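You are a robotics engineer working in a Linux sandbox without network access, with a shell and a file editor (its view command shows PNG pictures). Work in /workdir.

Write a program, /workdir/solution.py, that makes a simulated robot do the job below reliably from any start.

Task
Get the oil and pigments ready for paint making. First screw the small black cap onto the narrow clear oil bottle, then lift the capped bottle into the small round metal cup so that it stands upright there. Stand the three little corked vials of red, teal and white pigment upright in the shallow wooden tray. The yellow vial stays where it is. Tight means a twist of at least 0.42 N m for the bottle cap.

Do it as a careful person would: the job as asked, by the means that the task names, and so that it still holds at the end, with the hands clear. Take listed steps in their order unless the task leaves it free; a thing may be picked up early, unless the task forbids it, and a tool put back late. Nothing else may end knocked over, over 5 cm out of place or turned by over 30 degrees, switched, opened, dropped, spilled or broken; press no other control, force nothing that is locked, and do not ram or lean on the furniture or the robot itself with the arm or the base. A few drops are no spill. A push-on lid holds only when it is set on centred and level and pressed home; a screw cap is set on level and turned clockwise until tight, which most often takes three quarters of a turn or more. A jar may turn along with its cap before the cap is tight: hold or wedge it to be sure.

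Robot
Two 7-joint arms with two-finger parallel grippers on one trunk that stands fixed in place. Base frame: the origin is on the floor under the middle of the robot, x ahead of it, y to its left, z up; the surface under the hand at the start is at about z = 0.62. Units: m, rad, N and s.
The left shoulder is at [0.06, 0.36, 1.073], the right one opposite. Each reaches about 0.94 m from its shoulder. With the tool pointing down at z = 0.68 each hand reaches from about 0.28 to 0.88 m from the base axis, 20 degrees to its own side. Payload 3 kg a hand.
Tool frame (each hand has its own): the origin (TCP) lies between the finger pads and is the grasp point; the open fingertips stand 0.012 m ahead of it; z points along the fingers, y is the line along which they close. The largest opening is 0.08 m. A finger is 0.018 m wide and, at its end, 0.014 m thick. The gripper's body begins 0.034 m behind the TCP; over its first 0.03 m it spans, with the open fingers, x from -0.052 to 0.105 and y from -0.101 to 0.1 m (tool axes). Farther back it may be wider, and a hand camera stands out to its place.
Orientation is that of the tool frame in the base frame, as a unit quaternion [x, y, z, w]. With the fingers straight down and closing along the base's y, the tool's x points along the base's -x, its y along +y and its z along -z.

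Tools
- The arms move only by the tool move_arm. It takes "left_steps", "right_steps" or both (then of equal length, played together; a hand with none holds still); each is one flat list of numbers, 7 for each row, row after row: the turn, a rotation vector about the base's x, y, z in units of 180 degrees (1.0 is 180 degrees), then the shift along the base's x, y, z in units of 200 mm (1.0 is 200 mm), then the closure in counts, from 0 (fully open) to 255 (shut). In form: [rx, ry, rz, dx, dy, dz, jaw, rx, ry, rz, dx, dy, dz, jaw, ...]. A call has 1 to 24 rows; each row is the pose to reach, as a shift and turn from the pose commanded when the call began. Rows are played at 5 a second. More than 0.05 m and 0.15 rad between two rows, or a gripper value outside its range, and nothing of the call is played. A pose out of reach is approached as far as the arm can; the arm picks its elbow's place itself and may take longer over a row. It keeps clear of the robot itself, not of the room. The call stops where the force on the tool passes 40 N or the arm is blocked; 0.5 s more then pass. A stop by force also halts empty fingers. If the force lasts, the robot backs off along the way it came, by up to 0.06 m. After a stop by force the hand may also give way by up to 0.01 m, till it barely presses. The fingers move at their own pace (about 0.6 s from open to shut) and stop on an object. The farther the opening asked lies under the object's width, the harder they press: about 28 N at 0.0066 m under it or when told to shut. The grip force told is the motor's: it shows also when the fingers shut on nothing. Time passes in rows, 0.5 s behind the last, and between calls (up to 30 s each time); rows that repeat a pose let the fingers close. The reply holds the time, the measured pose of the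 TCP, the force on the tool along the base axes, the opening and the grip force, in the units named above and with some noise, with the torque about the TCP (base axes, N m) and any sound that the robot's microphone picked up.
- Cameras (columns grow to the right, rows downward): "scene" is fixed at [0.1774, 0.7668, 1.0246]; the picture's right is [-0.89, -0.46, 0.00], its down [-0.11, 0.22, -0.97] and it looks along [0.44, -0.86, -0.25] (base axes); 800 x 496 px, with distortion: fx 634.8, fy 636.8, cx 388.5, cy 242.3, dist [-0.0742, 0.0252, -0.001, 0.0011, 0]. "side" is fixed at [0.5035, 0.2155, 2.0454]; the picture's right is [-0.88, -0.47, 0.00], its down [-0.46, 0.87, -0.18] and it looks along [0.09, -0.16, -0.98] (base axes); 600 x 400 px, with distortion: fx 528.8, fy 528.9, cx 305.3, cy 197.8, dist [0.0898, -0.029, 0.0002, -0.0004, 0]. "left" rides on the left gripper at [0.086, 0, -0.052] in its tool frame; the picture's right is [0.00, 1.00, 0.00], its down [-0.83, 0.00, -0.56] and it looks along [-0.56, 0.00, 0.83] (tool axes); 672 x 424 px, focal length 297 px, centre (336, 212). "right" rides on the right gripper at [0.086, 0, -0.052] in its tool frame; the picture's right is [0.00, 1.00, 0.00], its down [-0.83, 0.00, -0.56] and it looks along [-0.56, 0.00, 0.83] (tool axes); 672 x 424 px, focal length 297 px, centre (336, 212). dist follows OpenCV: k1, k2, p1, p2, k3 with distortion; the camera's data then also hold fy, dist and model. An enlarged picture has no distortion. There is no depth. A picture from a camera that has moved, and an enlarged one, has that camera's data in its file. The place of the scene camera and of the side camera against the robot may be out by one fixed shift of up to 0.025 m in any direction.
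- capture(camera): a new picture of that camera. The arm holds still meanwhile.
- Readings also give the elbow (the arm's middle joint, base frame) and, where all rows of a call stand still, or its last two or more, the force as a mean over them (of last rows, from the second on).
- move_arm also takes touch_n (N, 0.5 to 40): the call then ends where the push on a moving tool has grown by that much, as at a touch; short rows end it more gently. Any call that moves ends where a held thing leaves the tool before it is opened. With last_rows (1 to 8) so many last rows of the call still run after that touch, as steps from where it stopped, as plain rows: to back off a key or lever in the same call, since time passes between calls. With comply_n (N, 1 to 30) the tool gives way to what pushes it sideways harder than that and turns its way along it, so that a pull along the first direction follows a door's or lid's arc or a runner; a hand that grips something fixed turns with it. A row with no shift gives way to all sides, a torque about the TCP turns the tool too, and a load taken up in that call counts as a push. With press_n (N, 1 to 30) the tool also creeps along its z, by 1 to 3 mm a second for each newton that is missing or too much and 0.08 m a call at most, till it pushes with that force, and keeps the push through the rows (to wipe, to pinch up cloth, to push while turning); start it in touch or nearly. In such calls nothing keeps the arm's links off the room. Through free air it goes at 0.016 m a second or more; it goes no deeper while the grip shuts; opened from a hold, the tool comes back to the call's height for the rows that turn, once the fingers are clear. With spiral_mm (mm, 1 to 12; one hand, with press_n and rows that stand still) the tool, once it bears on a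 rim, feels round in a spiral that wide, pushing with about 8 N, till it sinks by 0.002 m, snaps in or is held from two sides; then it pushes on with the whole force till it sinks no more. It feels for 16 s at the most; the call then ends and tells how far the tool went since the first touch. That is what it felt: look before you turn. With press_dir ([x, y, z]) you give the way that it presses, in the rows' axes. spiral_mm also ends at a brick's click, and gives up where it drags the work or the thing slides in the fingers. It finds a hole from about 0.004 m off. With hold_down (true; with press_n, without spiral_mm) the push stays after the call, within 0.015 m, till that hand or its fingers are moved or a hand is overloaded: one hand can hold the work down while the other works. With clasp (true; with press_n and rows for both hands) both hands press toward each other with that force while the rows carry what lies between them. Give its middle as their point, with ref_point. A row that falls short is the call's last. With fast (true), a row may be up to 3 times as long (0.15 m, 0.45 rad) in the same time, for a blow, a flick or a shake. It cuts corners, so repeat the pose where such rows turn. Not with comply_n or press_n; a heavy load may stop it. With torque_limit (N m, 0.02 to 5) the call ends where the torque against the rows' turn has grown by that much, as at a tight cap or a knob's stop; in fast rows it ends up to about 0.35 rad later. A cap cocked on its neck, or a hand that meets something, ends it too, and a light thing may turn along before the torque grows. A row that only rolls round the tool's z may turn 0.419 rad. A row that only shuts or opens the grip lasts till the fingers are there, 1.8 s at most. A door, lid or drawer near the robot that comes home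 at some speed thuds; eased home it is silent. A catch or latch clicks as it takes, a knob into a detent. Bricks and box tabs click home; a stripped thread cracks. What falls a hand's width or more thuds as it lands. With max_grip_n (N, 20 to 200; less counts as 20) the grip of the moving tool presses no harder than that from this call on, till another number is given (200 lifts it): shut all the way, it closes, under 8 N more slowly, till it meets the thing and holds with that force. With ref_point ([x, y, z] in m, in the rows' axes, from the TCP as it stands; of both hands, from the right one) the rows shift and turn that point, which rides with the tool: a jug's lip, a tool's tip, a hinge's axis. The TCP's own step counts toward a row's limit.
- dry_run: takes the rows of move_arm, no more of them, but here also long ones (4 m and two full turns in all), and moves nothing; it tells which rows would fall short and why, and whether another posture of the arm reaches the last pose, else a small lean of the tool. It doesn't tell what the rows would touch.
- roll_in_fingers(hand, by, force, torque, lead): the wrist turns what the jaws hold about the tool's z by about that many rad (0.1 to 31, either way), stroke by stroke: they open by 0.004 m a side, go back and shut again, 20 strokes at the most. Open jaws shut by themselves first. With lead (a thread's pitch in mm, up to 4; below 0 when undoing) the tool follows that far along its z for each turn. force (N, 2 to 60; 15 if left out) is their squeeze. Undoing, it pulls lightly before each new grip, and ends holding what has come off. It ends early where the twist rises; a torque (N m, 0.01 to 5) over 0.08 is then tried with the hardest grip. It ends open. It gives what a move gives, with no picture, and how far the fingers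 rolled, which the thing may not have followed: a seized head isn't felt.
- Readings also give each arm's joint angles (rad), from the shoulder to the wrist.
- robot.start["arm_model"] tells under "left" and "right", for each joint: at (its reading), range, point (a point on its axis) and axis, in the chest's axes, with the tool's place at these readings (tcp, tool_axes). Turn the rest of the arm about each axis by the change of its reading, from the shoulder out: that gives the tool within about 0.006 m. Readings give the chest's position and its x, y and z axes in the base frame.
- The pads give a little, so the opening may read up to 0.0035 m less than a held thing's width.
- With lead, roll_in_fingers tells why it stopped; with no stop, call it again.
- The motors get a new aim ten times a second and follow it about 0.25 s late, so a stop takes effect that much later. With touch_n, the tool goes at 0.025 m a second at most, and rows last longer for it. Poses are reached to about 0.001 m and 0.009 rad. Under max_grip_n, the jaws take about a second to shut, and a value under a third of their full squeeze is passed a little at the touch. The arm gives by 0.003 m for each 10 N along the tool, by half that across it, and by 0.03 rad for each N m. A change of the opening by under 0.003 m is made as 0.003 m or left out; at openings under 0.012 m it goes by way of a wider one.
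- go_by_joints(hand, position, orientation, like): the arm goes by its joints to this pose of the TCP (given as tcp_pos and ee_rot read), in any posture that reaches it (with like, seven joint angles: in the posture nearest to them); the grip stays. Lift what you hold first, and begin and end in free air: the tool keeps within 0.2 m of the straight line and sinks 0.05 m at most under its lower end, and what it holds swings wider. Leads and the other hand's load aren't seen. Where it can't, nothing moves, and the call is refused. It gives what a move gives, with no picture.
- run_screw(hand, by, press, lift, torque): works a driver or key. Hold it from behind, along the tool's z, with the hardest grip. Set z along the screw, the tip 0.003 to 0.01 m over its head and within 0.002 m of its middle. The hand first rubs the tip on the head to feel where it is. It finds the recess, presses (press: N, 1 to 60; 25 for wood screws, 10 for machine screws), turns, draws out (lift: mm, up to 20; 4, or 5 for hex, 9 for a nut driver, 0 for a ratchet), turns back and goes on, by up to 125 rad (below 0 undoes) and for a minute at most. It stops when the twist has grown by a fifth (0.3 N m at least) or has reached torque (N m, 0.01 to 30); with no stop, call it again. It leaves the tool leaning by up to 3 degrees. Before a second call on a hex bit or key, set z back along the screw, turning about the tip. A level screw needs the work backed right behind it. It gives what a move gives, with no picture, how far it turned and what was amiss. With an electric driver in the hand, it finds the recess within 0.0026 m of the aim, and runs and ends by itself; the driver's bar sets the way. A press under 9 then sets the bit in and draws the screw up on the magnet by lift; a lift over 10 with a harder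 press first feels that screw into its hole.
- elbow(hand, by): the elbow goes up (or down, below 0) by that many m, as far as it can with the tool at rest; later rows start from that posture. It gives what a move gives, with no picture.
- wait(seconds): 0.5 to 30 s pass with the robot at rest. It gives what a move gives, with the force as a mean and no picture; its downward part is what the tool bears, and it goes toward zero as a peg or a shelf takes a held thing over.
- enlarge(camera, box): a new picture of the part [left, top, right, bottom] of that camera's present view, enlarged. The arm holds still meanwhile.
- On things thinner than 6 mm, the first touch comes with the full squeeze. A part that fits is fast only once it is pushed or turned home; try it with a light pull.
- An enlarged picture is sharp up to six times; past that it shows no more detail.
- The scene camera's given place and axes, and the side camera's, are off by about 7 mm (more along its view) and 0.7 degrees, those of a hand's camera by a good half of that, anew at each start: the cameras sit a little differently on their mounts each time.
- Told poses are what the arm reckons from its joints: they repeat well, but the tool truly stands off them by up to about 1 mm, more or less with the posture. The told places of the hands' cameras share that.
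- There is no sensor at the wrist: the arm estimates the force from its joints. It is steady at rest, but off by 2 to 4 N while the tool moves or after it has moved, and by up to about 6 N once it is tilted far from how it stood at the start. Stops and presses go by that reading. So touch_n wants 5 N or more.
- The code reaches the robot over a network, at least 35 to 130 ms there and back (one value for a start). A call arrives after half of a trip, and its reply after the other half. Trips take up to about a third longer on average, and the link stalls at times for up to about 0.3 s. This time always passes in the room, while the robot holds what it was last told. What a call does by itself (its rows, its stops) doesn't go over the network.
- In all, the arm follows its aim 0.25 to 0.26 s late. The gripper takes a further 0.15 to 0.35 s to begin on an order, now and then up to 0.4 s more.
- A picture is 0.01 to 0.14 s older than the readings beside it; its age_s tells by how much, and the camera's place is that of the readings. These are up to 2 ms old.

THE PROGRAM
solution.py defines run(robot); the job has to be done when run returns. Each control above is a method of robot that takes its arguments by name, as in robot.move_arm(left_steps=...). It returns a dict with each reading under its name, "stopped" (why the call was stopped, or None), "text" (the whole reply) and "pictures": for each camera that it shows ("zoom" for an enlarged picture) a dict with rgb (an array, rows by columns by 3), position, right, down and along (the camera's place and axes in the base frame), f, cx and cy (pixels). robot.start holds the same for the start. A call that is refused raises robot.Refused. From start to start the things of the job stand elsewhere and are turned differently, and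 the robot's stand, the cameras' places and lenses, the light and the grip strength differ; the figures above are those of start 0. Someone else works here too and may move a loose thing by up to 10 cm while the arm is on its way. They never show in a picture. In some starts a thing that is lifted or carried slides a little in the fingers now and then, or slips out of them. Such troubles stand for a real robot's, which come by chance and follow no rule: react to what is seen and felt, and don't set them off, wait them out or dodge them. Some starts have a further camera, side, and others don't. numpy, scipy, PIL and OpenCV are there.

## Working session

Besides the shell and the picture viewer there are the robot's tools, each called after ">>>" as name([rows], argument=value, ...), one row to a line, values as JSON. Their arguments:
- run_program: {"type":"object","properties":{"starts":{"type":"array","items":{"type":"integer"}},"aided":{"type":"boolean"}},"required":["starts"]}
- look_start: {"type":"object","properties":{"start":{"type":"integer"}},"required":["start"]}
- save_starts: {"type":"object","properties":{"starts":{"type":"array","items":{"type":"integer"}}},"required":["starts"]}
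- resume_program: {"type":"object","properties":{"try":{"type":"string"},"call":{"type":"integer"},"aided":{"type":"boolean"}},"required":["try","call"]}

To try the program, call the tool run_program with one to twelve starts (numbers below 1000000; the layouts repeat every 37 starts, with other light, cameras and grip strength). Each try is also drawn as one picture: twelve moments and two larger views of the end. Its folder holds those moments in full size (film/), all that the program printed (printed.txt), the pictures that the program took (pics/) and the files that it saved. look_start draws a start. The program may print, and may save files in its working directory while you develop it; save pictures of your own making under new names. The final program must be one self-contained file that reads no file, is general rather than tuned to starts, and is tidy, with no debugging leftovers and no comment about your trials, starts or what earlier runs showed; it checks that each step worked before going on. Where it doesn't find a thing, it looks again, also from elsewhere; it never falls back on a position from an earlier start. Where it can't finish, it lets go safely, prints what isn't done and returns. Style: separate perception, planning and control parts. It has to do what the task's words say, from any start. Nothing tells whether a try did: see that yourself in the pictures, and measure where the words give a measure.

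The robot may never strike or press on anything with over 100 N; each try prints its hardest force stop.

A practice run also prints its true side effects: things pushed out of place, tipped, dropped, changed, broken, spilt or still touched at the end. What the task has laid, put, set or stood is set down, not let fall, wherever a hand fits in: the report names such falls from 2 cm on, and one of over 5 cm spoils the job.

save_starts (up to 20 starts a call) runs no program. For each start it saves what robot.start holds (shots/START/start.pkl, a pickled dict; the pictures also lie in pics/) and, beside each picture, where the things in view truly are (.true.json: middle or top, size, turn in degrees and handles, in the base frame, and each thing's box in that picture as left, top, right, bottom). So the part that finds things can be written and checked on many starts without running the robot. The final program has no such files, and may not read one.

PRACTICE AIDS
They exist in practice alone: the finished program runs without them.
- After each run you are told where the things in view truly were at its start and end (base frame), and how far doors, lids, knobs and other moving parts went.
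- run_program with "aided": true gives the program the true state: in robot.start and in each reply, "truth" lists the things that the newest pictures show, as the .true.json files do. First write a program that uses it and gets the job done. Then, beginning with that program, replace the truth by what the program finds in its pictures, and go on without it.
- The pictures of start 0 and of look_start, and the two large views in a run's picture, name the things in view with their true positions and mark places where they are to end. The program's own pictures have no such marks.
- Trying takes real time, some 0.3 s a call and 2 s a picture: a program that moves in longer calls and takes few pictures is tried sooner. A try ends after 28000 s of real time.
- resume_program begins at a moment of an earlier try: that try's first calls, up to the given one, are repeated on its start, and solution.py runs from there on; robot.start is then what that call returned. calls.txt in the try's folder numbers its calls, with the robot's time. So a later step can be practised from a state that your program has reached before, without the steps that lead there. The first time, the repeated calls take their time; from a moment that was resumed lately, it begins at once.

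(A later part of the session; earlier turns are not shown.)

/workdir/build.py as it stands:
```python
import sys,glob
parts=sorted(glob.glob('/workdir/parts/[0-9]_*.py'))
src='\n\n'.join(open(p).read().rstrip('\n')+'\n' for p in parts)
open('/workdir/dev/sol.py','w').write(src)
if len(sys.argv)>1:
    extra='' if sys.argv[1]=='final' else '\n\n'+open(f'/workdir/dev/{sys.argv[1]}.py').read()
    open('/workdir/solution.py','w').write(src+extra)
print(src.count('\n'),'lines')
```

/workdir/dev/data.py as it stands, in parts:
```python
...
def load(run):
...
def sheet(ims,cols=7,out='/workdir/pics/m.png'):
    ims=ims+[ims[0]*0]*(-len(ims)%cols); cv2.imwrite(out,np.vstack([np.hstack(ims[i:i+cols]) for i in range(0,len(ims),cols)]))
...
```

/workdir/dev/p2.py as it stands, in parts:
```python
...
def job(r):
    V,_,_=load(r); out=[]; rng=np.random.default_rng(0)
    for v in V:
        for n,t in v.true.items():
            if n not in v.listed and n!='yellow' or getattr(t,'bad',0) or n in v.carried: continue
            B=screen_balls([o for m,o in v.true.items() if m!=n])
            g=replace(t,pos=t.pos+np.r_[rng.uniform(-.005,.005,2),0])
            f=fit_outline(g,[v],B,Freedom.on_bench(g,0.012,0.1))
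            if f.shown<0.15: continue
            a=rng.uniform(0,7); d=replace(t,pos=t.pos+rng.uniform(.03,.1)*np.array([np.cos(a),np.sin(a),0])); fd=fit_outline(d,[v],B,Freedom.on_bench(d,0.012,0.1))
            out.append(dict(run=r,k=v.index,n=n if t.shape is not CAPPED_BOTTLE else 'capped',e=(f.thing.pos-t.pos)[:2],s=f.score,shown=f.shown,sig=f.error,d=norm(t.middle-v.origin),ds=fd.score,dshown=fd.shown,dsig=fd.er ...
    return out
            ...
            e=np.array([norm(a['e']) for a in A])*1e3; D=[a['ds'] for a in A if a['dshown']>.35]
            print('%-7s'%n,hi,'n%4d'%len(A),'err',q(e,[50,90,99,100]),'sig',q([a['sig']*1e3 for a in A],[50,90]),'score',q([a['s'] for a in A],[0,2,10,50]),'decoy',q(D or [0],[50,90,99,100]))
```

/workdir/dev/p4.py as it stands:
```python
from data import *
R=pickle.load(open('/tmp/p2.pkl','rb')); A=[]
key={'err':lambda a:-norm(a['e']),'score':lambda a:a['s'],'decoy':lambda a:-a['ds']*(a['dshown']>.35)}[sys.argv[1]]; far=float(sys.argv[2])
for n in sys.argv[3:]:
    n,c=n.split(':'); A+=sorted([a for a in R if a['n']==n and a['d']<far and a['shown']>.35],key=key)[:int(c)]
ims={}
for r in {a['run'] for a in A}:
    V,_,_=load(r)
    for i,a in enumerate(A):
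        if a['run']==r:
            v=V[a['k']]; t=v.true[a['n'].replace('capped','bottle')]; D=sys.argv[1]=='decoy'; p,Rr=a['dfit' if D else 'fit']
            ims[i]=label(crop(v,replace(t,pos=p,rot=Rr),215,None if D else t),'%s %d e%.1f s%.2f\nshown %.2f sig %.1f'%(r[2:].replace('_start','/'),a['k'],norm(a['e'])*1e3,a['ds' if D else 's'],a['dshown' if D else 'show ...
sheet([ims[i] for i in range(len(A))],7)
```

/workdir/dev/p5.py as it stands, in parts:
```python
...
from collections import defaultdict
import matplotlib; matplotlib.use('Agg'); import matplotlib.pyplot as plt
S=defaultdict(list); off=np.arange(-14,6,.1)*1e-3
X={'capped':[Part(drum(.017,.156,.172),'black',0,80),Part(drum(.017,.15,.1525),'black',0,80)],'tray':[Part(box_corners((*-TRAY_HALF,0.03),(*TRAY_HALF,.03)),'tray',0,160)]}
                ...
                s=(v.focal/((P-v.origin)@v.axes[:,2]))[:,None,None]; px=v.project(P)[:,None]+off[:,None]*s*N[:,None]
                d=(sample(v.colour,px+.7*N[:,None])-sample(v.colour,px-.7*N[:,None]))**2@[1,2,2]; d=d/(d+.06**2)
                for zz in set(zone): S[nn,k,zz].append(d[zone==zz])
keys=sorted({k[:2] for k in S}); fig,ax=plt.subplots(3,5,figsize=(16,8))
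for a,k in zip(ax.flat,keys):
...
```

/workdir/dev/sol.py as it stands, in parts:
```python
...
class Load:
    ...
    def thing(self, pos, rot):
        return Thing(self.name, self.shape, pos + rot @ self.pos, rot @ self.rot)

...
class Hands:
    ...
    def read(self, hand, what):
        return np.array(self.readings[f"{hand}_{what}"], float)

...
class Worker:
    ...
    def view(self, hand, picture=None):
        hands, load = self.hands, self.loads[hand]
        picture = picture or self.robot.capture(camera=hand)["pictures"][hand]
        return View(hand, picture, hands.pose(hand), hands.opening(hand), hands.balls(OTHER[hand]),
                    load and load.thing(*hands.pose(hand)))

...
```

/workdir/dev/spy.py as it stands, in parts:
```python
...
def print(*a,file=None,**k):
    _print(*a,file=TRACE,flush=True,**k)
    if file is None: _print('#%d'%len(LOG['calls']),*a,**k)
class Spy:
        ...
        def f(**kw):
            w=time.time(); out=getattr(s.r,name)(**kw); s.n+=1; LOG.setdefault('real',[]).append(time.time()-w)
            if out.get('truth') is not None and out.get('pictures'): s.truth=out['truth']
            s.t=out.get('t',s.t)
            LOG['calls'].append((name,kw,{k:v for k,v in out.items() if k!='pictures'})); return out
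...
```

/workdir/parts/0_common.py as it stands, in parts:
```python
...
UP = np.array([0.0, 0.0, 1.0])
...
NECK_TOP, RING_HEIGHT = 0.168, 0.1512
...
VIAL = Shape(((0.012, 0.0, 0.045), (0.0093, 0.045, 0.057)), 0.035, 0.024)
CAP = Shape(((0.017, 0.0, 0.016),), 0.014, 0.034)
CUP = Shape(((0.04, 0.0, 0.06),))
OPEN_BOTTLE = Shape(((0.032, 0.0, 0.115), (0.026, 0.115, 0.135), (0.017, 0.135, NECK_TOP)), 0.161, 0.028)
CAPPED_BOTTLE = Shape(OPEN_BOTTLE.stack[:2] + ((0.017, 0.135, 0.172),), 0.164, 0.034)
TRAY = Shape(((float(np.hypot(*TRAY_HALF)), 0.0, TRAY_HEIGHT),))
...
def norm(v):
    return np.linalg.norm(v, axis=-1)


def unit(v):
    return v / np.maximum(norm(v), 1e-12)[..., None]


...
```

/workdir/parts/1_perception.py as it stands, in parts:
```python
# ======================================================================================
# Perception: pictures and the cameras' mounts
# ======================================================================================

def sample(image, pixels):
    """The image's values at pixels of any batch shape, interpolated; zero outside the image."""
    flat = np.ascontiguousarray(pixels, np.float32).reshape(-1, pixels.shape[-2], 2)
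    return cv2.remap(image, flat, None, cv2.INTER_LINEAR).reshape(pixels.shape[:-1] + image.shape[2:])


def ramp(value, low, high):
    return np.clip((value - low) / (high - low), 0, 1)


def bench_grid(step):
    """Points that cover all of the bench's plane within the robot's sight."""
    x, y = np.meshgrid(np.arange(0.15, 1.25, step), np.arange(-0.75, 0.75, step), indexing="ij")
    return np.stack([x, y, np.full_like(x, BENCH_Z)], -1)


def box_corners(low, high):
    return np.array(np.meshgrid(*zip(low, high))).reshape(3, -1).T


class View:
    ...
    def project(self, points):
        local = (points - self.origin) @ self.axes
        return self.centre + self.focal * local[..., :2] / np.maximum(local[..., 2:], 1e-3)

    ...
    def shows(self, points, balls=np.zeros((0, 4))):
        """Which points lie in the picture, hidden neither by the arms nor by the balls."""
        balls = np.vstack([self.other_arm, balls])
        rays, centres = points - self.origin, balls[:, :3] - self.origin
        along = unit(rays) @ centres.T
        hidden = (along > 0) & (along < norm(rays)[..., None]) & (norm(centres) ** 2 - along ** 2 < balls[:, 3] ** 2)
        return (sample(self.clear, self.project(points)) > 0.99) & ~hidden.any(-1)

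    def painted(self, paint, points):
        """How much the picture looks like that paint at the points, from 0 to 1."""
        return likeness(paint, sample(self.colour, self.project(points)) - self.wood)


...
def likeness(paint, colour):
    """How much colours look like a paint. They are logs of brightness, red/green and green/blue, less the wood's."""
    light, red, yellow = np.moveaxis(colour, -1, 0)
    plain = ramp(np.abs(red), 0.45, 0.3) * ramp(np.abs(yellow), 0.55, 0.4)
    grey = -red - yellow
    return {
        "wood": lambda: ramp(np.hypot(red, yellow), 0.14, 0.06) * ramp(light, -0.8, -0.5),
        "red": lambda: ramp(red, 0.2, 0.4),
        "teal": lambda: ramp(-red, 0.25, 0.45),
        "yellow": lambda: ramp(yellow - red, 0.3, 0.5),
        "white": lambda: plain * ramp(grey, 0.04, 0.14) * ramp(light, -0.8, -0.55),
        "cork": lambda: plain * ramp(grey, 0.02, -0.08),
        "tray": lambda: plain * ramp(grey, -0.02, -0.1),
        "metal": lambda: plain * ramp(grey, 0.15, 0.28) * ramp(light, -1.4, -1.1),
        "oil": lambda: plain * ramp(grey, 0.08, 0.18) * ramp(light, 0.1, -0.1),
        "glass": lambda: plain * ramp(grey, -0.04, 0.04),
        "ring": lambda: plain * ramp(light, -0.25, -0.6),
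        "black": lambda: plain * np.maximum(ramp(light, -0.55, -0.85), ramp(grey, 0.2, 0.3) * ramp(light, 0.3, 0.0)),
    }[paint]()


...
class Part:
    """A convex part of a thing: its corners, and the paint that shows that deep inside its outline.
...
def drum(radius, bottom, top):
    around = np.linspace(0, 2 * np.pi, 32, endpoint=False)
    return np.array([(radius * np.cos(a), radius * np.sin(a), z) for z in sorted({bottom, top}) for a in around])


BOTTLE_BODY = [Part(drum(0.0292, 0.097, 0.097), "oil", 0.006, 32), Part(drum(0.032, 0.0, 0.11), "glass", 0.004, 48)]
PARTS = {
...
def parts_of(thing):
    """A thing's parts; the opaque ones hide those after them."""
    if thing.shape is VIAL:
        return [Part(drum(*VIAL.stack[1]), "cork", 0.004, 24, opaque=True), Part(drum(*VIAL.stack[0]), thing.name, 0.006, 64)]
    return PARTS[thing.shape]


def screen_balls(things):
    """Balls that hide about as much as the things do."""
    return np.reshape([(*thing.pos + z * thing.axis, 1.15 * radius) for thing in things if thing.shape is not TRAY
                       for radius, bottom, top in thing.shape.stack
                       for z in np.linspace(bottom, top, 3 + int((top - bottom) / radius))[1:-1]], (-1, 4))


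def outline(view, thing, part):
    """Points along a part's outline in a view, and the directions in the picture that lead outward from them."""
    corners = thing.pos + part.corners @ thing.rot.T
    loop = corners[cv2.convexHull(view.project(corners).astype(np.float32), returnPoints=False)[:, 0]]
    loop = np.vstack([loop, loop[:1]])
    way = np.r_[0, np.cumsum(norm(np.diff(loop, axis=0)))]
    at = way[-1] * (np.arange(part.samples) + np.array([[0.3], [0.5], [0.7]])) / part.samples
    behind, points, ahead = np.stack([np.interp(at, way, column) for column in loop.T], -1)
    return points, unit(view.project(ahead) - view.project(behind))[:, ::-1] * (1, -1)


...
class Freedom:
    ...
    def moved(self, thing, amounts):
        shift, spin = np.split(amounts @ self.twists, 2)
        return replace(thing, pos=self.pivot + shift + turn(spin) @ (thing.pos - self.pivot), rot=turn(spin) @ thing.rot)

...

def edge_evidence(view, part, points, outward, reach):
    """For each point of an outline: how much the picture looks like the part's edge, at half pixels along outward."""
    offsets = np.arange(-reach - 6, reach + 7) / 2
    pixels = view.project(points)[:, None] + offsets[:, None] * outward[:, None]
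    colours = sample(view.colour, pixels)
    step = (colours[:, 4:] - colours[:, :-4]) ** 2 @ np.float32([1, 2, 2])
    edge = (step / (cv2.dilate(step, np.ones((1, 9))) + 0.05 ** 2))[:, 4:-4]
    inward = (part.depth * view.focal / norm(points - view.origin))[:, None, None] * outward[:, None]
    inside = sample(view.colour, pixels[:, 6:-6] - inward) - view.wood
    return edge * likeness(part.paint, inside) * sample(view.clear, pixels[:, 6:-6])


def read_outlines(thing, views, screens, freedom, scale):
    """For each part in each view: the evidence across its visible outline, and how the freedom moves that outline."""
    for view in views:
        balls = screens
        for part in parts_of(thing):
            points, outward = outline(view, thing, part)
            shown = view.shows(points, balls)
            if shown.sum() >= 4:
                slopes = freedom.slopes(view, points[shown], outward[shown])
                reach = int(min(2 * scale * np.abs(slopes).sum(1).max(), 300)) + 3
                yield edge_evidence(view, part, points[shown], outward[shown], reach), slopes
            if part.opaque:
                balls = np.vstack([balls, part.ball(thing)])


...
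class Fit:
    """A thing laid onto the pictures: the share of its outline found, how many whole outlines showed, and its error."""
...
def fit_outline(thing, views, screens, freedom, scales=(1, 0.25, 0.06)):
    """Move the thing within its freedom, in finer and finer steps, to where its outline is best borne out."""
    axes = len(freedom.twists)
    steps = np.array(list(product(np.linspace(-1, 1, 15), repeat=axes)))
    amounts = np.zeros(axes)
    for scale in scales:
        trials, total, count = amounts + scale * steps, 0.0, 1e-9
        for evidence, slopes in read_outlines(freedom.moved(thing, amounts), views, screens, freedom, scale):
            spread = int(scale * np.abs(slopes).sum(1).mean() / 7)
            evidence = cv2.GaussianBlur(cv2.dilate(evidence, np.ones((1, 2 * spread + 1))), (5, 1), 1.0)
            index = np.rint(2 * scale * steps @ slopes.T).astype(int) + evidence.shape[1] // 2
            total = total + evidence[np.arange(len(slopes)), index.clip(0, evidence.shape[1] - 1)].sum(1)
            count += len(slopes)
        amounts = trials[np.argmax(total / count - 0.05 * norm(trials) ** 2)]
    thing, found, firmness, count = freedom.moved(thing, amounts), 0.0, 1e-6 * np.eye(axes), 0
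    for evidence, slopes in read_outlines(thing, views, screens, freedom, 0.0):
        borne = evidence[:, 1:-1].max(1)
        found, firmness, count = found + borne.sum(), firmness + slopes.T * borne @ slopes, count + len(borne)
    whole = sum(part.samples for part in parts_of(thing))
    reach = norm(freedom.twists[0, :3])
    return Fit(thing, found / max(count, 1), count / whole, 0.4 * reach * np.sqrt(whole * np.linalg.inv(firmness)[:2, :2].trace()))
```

View /workdir/pics/m.png

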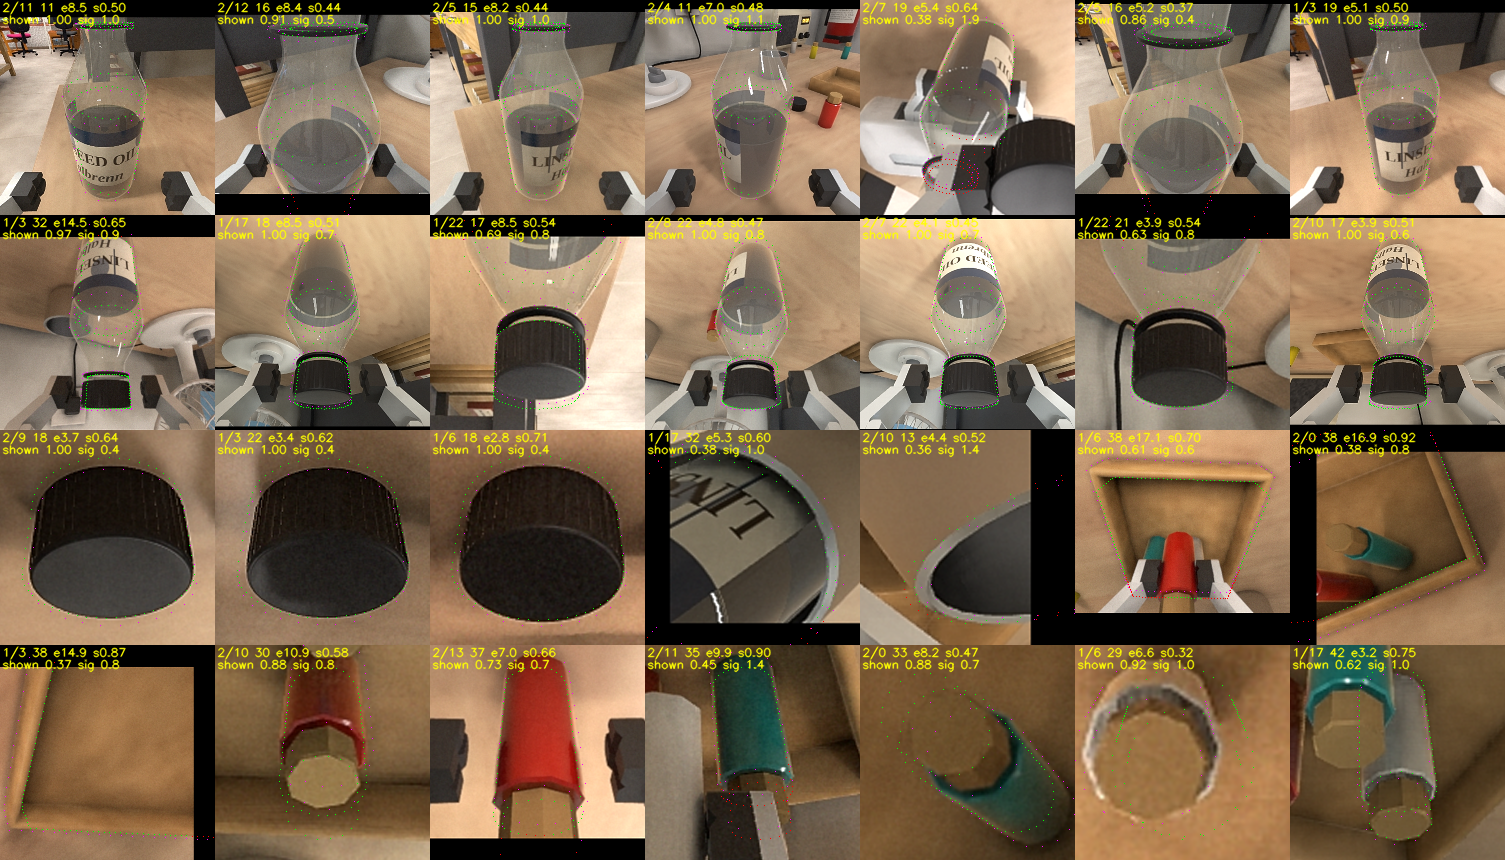

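```bash
cd /workdir/dev && python3 - <<'E'
s=open('p5.py').read()
s=s.replace("import matplotlib; matplotlib.use('Agg'); import matplotlib.pyplot as plt\n","from scipy.signal import find_peaks\n")
s=s[:s.index('keys=sorted')]+'''for k in sorted(S):
    m=cv2.GaussianBlur(np.vstack(S[k]).mean(0)[None],(0,0),2)[0]; p,_=find_peaks(m,prominence=.04)
    print(k[0],k[1],k[2],len(np.vstack(S[k])),' '.join('%.1f(%.2f)'%(off[i]*1e3,m[i]) for i in p if k[0]=='tray' or off[i]>-.005))
'''
open('p5.py','w').write(s)
E
python3 p5.py
```

```text
bottle 0 bot 1846 -3.5(0.78) -0.6(0.86)
bottle 0 side 170 -3.2(0.78) -0.4(0.81)
bottle 0 top 2130 -3.7(0.75) -0.8(0.77)
bottle 1 top 2759 -0.3(0.77) 2.5(0.74)
bottle 2 top 2855 0.2(0.37)
bottle 3 bot 800 -2.5(0.56)
bottle 3 side 2091 -0.8(0.62)
bottle 3 top 1263 -0.2(0.39)
cap 0 bot 530 -0.9(0.86)
cap 0 side 352 -0.9(0.86)
cap 0 top 729 -1.0(0.85)
capped 0 bot 1063 0.3(0.82)
capped 0 side 688 -0.5(0.81)
capped 0 top 1389 -1.1(0.80)
capped 1 bot 1329 -1.0(0.87)
capped 1 side 130 -0.7(0.81)
capped 1 top 1818 -0.6(0.43)
cup 0 top 1546 -1.4(0.77) 2.3(0.70)
cup 1 top 1643 -3.4(0.75) -0.0(0.75)
tray 0 bot 4280 -0.7(0.65)
tray 0 side 1247 -1.4(0.59)
tray 0 top 11099 -5.6(0.46) -1.3(0.60)
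tray 1 top 15816 -5.4(0.49) -1.3(0.54)
vial 0 bot 1215 0.1(0.88)
vial 0 side 967 0.2(0.73)
vial 0 top 1065 -0.7(0.60)
vial 1 bot 2347 -0.9(0.80)
vial 1 side 5720 -1.0(0.81)
vial 1 top 981 -1.3(0.82)
```

```bash
cd /workdir && python3 - <<'E'
s=open('parts/1_perception.py').read()
a=s.index('def edge_evidence'); b=s.index('def read_outlines')
s=s[:a]+'''def edge_evidence(view, part, points, stride, reach):
    """For each point of an outline: how much the picture looks like the part's edge, at strides across it."""
    pixels = view.project(points)[:, None] + np.arange(-reach - 8, reach + 9)[:, None] * stride[:, None]
    colours = sample(view.colour, pixels)
    light = np.exp(colours[..., 0])
    step = (((light[:, 6:-2] - light[:, 2:-6]) / cv2.blur(light, (13, 1))[:, 4:-4]) ** 2
            + ((colours[:, 8:, 1:] - colours[:, :-8, 1:]) ** 2).sum(-1))
    edge = (step / (cv2.dilate(step, np.ones((1, 9))) + 0.05 ** 2))[:, 4:-4]
    inward = (part.depth * view.focal / norm(points - view.origin))[:, None, None] * unit(stride)[:, None]
    pixels = pixels[:, 8:-8]
    inside, outside = (likeness(part.paint, sample(view.colour, pixels + way * inward) - view.wood) for way in (-1, 1))
    return edge * inside * (1 - 0.4 * outside) * sample(view.clear, pixels)


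'''+s[b:]
s=s.replace('''                slopes = freedom.slopes(view, points[shown], outward[shown])
                reach = int(min(2 * scale * np.abs(slopes).sum(1).max(), 300)) + 3
                yield edge_evidence(view, part, points[shown], outward[shown], reach), slopes
''','''                points, outward = points[shown], outward[shown]
                stride = np.maximum(0.5, 0.0003 * view.focal / ((points - view.origin) @ view.axes[:, 2:]))
                slopes = freedom.slopes(view, points, outward) / stride
                reach = int(min(scale * np.abs(slopes).sum(1).max(), 300)) + 3
                yield edge_evidence(view, part, points, stride * outward, reach), slopes
''')
s=s.replace("spread = int(scale * np.abs(slopes).sum(1).mean() / 7)","spread = int(scale * np.abs(slopes).sum(1).mean() / 14)")
s=s.replace("(5, 1), 1.0)","(7, 1), 1.5)").replace("np.rint(2 * scale * steps","np.rint(scale * steps")
s=s.replace("0.4 * reach * np.sqrt(","reach * np.sqrt(")
open('parts/1_perception.py','w').write(s)
s=open('dev/p5.py').read()
s=s.replace("d=(sample(v.colour,px+.7*N[:,None])-sample(v.colour,px-.7*N[:,None]))**2@[1,2,2]; d=d/(d+.06**2)",
"c=lambda o:sample(v.colour,px+o*N[:,None]); li=lambda o:np.exp(c(o)[...,0]); d=((li(1)-li(-1))/np.mean([li(o) for o in range(-3,4)],0))**2+((c(2)-c(-2))[...,1:]**2).sum(-1); d=d/(cv2.dilate(d,np.ones((1,25)))+.05**2)")
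open('dev/p5.py','w').write(s)
E
python3 build.py; cd dev; python3 p5.py
```

```text
1536 lines
bottle 0 bot 1846 -3.6(0.42) -0.4(0.44)
bottle 0 side 170 -3.1(0.47) -0.2(0.45)
bottle 0 top 2130 -3.9(0.42) -0.6(0.47)
bottle 1 top 2759 -0.3(0.42) 2.9(0.41)
bottle 2 top 2855 0.6(0.30)
bottle 3 bot 800 -2.7(0.43)
bottle 3 side 2091 -1.5(0.41)
bottle 3 top 1263 -0.1(0.33)
cap 0 bot 530 -0.3(0.41) 2.7(0.38)
cap 0 side 352 -0.7(0.41) 3.3(0.32)
cap 0 top 729 -0.9(0.47) 2.7(0.18)
capped 0 bot 1063 0.3(0.39)
capped 0 side 688 -0.3(0.40)
capped 0 top 1389 -1.2(0.42)
capped 1 bot 1329 -3.4(0.32) -0.6(0.45)
capped 1 side 130 -0.5(0.38)
capped 1 top 1818 
cup 0 top 1546 -1.4(0.45) 2.4(0.52)
cup 1 top 1643 -3.3(0.44) -0.0(0.58)
tray 0 bot 4280 -4.0(0.40) -0.7(0.54) 2.5(0.44)
tray 0 side 1247 -1.4(0.54)
tray 0 top 11099 -5.4(0.42) -1.3(0.52)
tray 1 top 15816 -5.3(0.40) -1.2(0.47)
vial 0 bot 1215 -0.4(0.51)
vial 0 side 967 0.3(0.46)
vial 0 top 1065 -0.7(0.46)
vial 1 bot 2347 -1.0(0.63) 2.8(0.32)
vial 1 side 5720 -1.1(0.57) 3.8(0.22)
vial 1 top 981 -1.2(0.46)
```

```bash
cd /workdir && python3 - <<'E'
s=open('parts/1_perception.py').read()
a=s.index('BOTTLE_BODY = '); b=s.index('def screen_balls')
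s=s[:a]+'''RING = Part(drum(0.0166, 0.15, 0.152), "ring", 0.0015, 48)
BOTTLE_BODY = [Part(drum(0.0297, 0.097, 0.097), "oil", 0.006, 32), Part(drum(0.0308, 0.004, 0.11), "glass", 0.004, 32)]
PARTS = {
    CAP: [Part(drum(0.0165, 0.0, 0.0154), "black", 0.004, 64)],
    CUP: [Part(drum(0.0365, 0.06, 0.06), "metal", 0.005, 48), Part(drum(0.04, 0.06, 0.06), "metal", 0.006, 48)],
    TRAY: [Part(box_corners((-0.0813, -0.0663, 0.0), (0.0813, 0.0663, 0.0297)), "tray", 0.004, 160),
           Part(box_corners((-0.0772, -0.0622, 0.029), (0.0772, 0.0622, 0.029)), "tray", -0.002, 80)],
    OPEN_BOTTLE: [RING, Part(drum(0.0134, RING_HEIGHT, RING_HEIGHT), "ring", -0.0015, 32)] + BOTTLE_BODY,
    CAPPED_BOTTLE: [Part(drum(0.0166, 0.1555, 0.171), "black", 0.004, 64, opaque=True), RING] + BOTTLE_BODY,
}
CORK = Part(drum(0.0094, 0.045, 0.056), "cork", 0.004, 32, opaque=True)


def parts_of(thing):
    """A thing's parts; the opaque ones hide those after them."""
    return [CORK, Part(drum(0.011, 0.0, 0.045), thing.name, 0.005, 64)] if thing.shape is VIAL else PARTS[thing.shape]


'''+s[b:]
s=s.replace("- 0.05 * norm(trials) ** 2","- 0.12 * norm(trials) ** 2")
open('parts/1_perception.py','w').write(s)
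E
python3 build.py; cd dev; sed -i 's/rng.uniform(-.005,.005,2)/rng.uniform(-.003,.003,2)/' p2.py; python3 p2.py
```

```text
1536 lines
bottle  0.26 n 108 err [0.95 2.47 4.06 4.5 ] sig [0.91 1.78] score [0.23 0.37 0.41 0.62] decoy [0.12 0.25 0.3  0.3 ]
bottle  0.6 n  62 err [0.83 1.71 2.33 2.56] sig [1.63 2.29] score [0.46 0.5  0.56 0.68] decoy [0.06 0.21 0.3  0.31]
capped  0.26 n  48 err [0.8  1.35 1.9  2.04] sig [0.94 1.3 ] score [0.54 0.57 0.6  0.73] decoy [0.1  0.27 0.35 0.36]
capped  0.6 n   1 err [0.09 0.09 0.09 0.09] sig [3.11 3.11] score [0.74 0.74 0.74 0.74] decoy [0.01 0.01 0.01 0.01]
cap     0.26 n  33 err [0.89 1.49 1.77 1.77] sig [0.81 0.92] score [0.81 0.88 0.92 0.98] decoy [0.   0.07 0.25 0.25]
cap     0.6 n 108 err [0.68 1.28 2.08 2.26] sig [1.54 1.82] score [0.98 0.99 0.99 1.  ] decoy [0.   0.04 0.09 0.12]
cup     0.26 n  21 err [1.18 3.29 5.14 5.42] sig [1.1  2.06] score [0.53 0.55 0.63 0.77] decoy [0.03 0.05 0.07 0.07]
cup     0.6 n 172 err [1.06 2.2  4.6  7.22] sig [1.77 2.81] score [0.53 0.54 0.69 0.84] decoy [0.06 0.19 0.31 0.45]
tray    0.26 n 134 err [1.23 2.21 4.22 4.85] sig [0.95 1.44] score [0.57 0.6  0.65 0.7 ] decoy [0.15 0.35 0.46 0.56]
tray    0.6 n 164 err [1.07 2.12 3.46 5.74] sig [2.17 3.34] score [0.58 0.61 0.65 0.71] decoy [0.15 0.33 0.45 0.49]
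red     0.26 n  94 err [1.   1.83 3.83 4.51] sig [1.06 1.4 ] score [0.34 0.35 0.46 0.77] decoy [0.02 0.16 0.24 0.32]
red     0.6 n 146 err [1.2  2.27 3.47 3.72] sig [2.25 2.96] score [0.26 0.32 0.52 0.82] decoy [0.02 0.06 0.16 0.2 ]
teal    0.26 n 106 err [0.95 2.15 5.54 6.01] sig [1.09 1.49] score [0.3  0.32 0.39 0.78] decoy [0.05 0.15 0.24 0.27]
teal    0.6 n 127 err [1.42 2.43 4.34 5.07] sig [2.4  3.15] score [0.28 0.36 0.53 0.82] decoy [0.02 0.1  0.23 0.41]
white   0.26 n  75 err [1.23 2.16 2.91 3.04] sig [1.11 1.56] score [0.25 0.28 0.38 0.66] decoy [0.05 0.17 0.37 0.41]
white   0.6 n  92 err [0.99 2.45 6.75 7.22] sig [2.47 4.26] score [0.34 0.44 0.71 0.84] decoy [0.02 0.12 0.37 0.44]
yellow  0.26 n  51 err [1.48 2.55 4.42 4.99] sig [1.04 1.47] score [0.15 0.65 0.79 0.87] decoy [0.04 0.11 0.22 0.25]
yellow  0.6 n 108 err [1.8  2.93 3.84 4.15] sig [2.59 3.16] score [0.61 0.78 0.8  0.84] decoy [0.03 0.11 0.52 0.83]
```

```bash
cd /workdir/dev && python3 p4.py score 0.5 bottle:5 red:6 teal:6 white:6 yellow:1 cup:2 capped:2
```

```text
(no output)
```

View /workdir/pics/m.png

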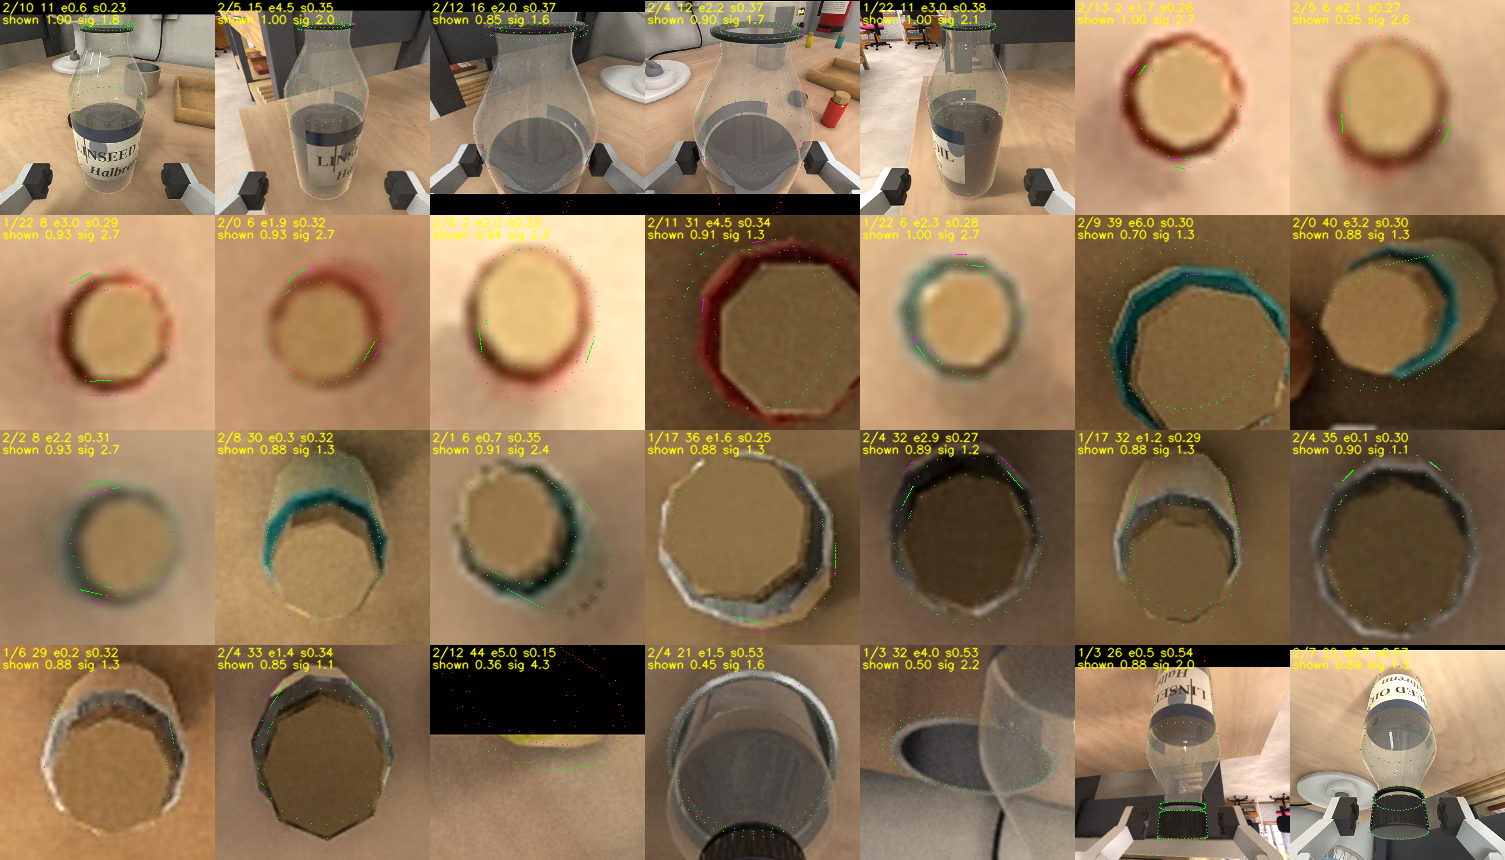

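```bash
cd /workdir && python3 - <<'E'
s=open('parts/1_perception.py').read()
s=s.replace("way = np.r_[0, np.cumsum(norm(np.diff(loop, axis=0)))]","way = np.r_[0, np.cumsum(norm(np.diff(unit(loop - view.origin), axis=0)))]")
s=s.replace('''    inside, outside = (likeness(part.paint, sample(view.colour, pixels + way * inward) - view.wood) for way in (-1, 1))
    return edge * inside * (1 - 0.4 * outside) * sample(view.clear, pixels)
''','''    deep, shallow, outside = (likeness(part.paint, sample(view.colour, pixels + way * inward) - view.wood)
                              for way in (-1, -0.25, 1))
    return edge * np.maximum(deep, shallow) * (1 - 0.4 * outside) * sample(view.clear, pixels)
''')
s=s.replace('''    return [CORK, Part(drum(0.011, 0.0, 0.045), thing.name, 0.005, 64)] if thing.shape is VIAL else PARTS[thing.shape]''',
'''    if thing.shape is VIAL:
        return [CORK, Part(drum(0.0114, 0.045, 0.045), thing.name, 0.004, 16), Part(drum(0.011, 0.0, 0.045), thing.name, 0.005, 56)]
    return PARTS[thing.shape]''')
a=s.index('    thing, found, firmness, count = ')
s=s[:a]+'''    return judge(freedom.moved(thing, amounts), views, screens, freedom)


def judge(thing, views, screens, freedom):
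    """How well the thing's outline is borne out, on the whole and in the direction where it is least so."""
    read = list(read_outlines(thing, views, screens, freedom, 0.0))
    if not read:
        return Fit(thing, 0.0, 0.0, np.inf)
    borne = np.concatenate([evidence[:, 1:-1].max(1) for evidence, _ in read])
    slopes = np.vstack([slopes for _, slopes in read])[:, :2] / norm(freedom.twists[:2, :3])
    angles = np.radians(np.arange(0, 180, 15))
    weights = (slopes @ [np.cos(angles), np.sin(angles)]) ** 2 + 1.0
    whole = sum(part.samples for part in parts_of(thing))
    f = Fit(thing, borne.mean(), len(borne) / whole, np.sqrt(whole / ((borne + 1e-6) @ weights).min()))
    f.weak = (borne @ weights / weights.sum(0)).min()
    return f
'''
open('parts/1_perception.py','w').write(s)
s=open('dev/p2.py').read()
s=s.replace("s=f.score,","s=f.score,w=f.weak,dw=getattr(fd,'weak',0),").replace("q(D or [0],[50,90,99,100]))","q(D or [0],[90,99,100]),'W',q([a['w'] for a in A],[0,2,10]),q([a['dw'] for a in A if a['dshown']>.35] or [0],[90,99,100]))").replace("[0,2,10,50]","[0,2,10]").replace("[50,90,99,100]),'sig'","[50,90,100]),'sig'")
open('dev/p2.py','w').write(s)
E
python3 build.py; cd dev; python3 p2.py
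```

```text
1548 lines
bottle  0.26 n 108 err [0.88 2.19 7.33] sig [0.69 1.47] score [0.3  0.4  0.45] decoy [0.27 0.33 0.34] W [0.26 0.3  0.37] [0.22 0.28 0.31]
bottle  0.6 n  62 err [0.79 1.69 2.42] sig [1.22 1.7 ] score [0.49 0.51 0.57] decoy [0.24 0.3  0.31] W [0.39 0.47 0.53] [0.21 0.3  0.3 ]
capped  0.26 n  48 err [0.72 1.42 2.04] sig [0.73 1.09] score [0.56 0.57 0.59] decoy [0.24 0.37 0.4 ] W [0.34 0.35 0.48] [0.22 0.36 0.41]
capped  0.6 n   1 err [0.36 0.36 0.36] sig [2.58 2.58] score [0.73 0.73 0.73] decoy [0.02 0.02 0.02] W [0.67 0.67 0.67] [0.01 0.01 0.01]
cap     0.26 n  33 err [0.91 1.47 1.95] sig [0.65 0.76] score [0.83 0.88 0.92] decoy [0.16 0.27 0.28] W [0.82 0.82 0.86] [0.12 0.2  0.23]
cap     0.6 n 107 err [0.68 1.32 2.26] sig [1.18 1.33] score [0.97 0.99 0.99] decoy [0.05 0.1  0.12] W [0.94 0.99 0.99] [0.01 0.04 0.06]
cup     0.26 n  23 err [1.07 2.12 3.14] sig [0.81 1.51] score [0.7  0.72 0.78] decoy [0.22 0.28 0.28] W [0.57 0.58 0.68] [0.12 0.23 0.25]
cup     0.6 n 170 err [1.07 2.34 5.27] sig [1.31 2.  ] score [0.58 0.65 0.77] decoy [0.19 0.35 0.52] W [0.44 0.53 0.71] [0.13 0.25 0.32]
tray    0.26 n 136 err [1.18 2.4  4.55] sig [0.68 1.08] score [0.56 0.59 0.64] decoy [0.33 0.5  0.55] W [0.48 0.53 0.58] [0.21 0.35 0.49]
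tray    0.6 n 165 err [1.06 2.28 5.9 ] sig [1.6  2.51] score [0.58 0.6  0.65] decoy [0.31 0.45 0.5 ] W [0.53 0.56 0.61] [0.19 0.29 0.35]
red     0.26 n  92 err [0.91 1.49 2.83] sig [0.77 1.18] score [0.61 0.68 0.77] decoy [0.16 0.33 0.46] W [0.57 0.59 0.7 ] [0.13 0.26 0.34]
red     0.6 n 142 err [0.94 2.04 3.77] sig [1.7  2.56] score [0.34 0.41 0.63] decoy [0.09 0.22 0.45] W [0.28 0.33 0.55] [0.06 0.18 0.23]
teal    0.26 n 103 err [0.88 1.66 2.32] sig [0.8 1.2] score [0.53 0.56 0.63] decoy [0.18 0.28 0.38] W [0.45 0.53 0.59] [0.14 0.24 0.29]
teal    0.6 n 123 err [1.24 2.01 4.61] sig [1.83 2.73] score [0.27 0.38 0.56] decoy [0.13 0.25 0.45] W [0.03 0.29 0.49] [0.1  0.17 0.22]
white   0.26 n  74 err [1.06 1.95 3.23] sig [0.84 1.49] score [0.31 0.45 0.59] decoy [0.19 0.37 0.4 ] W [0.29 0.42 0.51] [0.12 0.21 0.25]
white   0.6 n  91 err [0.9  2.34 9.05] sig [1.99 3.7 ] score [0.41 0.51 0.7 ] decoy [0.1  0.38 0.44] W [0.37 0.45 0.65] [0.08 0.16 0.18]
yellow  0.26 n  45 err [1.35 2.44 3.84] sig [0.78 1.28] score [0.82 0.83 0.84] decoy [0.15 0.34 0.38] W [0.77 0.79 0.82] [0.08 0.25 0.27]
yellow  0.6 n 100 err [1.52 2.84 3.83] sig [2.22 2.78] score [0.64 0.75 0.76] decoy [0.1  0.35 0.45] W [0.54 0.71 0.73] [0.07 0.18 0.18]
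```

```bash
cd /workdir && python3 - <<'E'
s=open('parts/1_perception.py').read()
s=s.replace('''    f = Fit(thing, borne.mean(), len(borne) / whole, np.sqrt(whole / ((borne + 1e-6) @ weights).min()))
    f.weak = (borne @ weights / weights.sum(0)).min()
    return f
''','''    return Fit(thing, (borne @ weights / weights.sum(0)).min(), len(borne) / whole,
               np.sqrt(whole / ((borne + 1e-6) @ weights).min()))
''')
s=s.replace('''        "red": lambda''','''        "bench": lambda: ramp(grey, 0.22, 0.12) * ramp(grey, -0.3, -0.2) * plain * ramp(light, -1.0, -0.7),
        "red": lambda''')
s+='''

# ======================================================================================
# Perception: the bench, and keeping track of the things on it
# ======================================================================================

def votes(views, paint, points):
    """The share of the views that see that paint at each point, and how many show the point at all."""
    shown = np.array([view.shows(points) for view in views])
    return (shown * [view.painted(paint, points) for view in views]).sum(0) / np.maximum(shown.sum(0), 1), shown.sum(0)
'''
open('parts/1_perception.py','w').write(s)
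E
python3 build.py; cd dev; sed -i 's/w=f.weak,dw=getattr(fd,.weak.,0)/w=f.score,dw=fd.score/' p2.py; python3 - <<'E'
from data import *
ims=[]; G=bench_grid(.005)
for r in ('012_start1','012_start11','012_start5','012_start8'):
    V,_,_=load(r); V=V[:10]
    w,n=votes(V,'bench',G); sh=np.array([v.shows(G) for v in V]); mx=np.sort([v.painted('bench',G)*s for v,s in zip(V,sh)],0)[-1]
    wh,_=votes(V,'white',G+.01*UP)
    rgb=np.sum([sample(v.rgb,v.project(G))*s[...,None].astype(float) for v,s in zip(V,sh)],0)/np.maximum(n,1)[...,None]
    g=lambda a:np.dstack([a*255,a*255,np.where(n==0,255,a*255)])
    ims+=[cv2.resize(x[::-1,::-1].astype(np.uint8),None,fx=1.25,fy=1.25) for x in(rgb[...,::-1],g(w),g(mx),g(wh))]
sheet(ims,4)
E
```

```text
1558 lines
```

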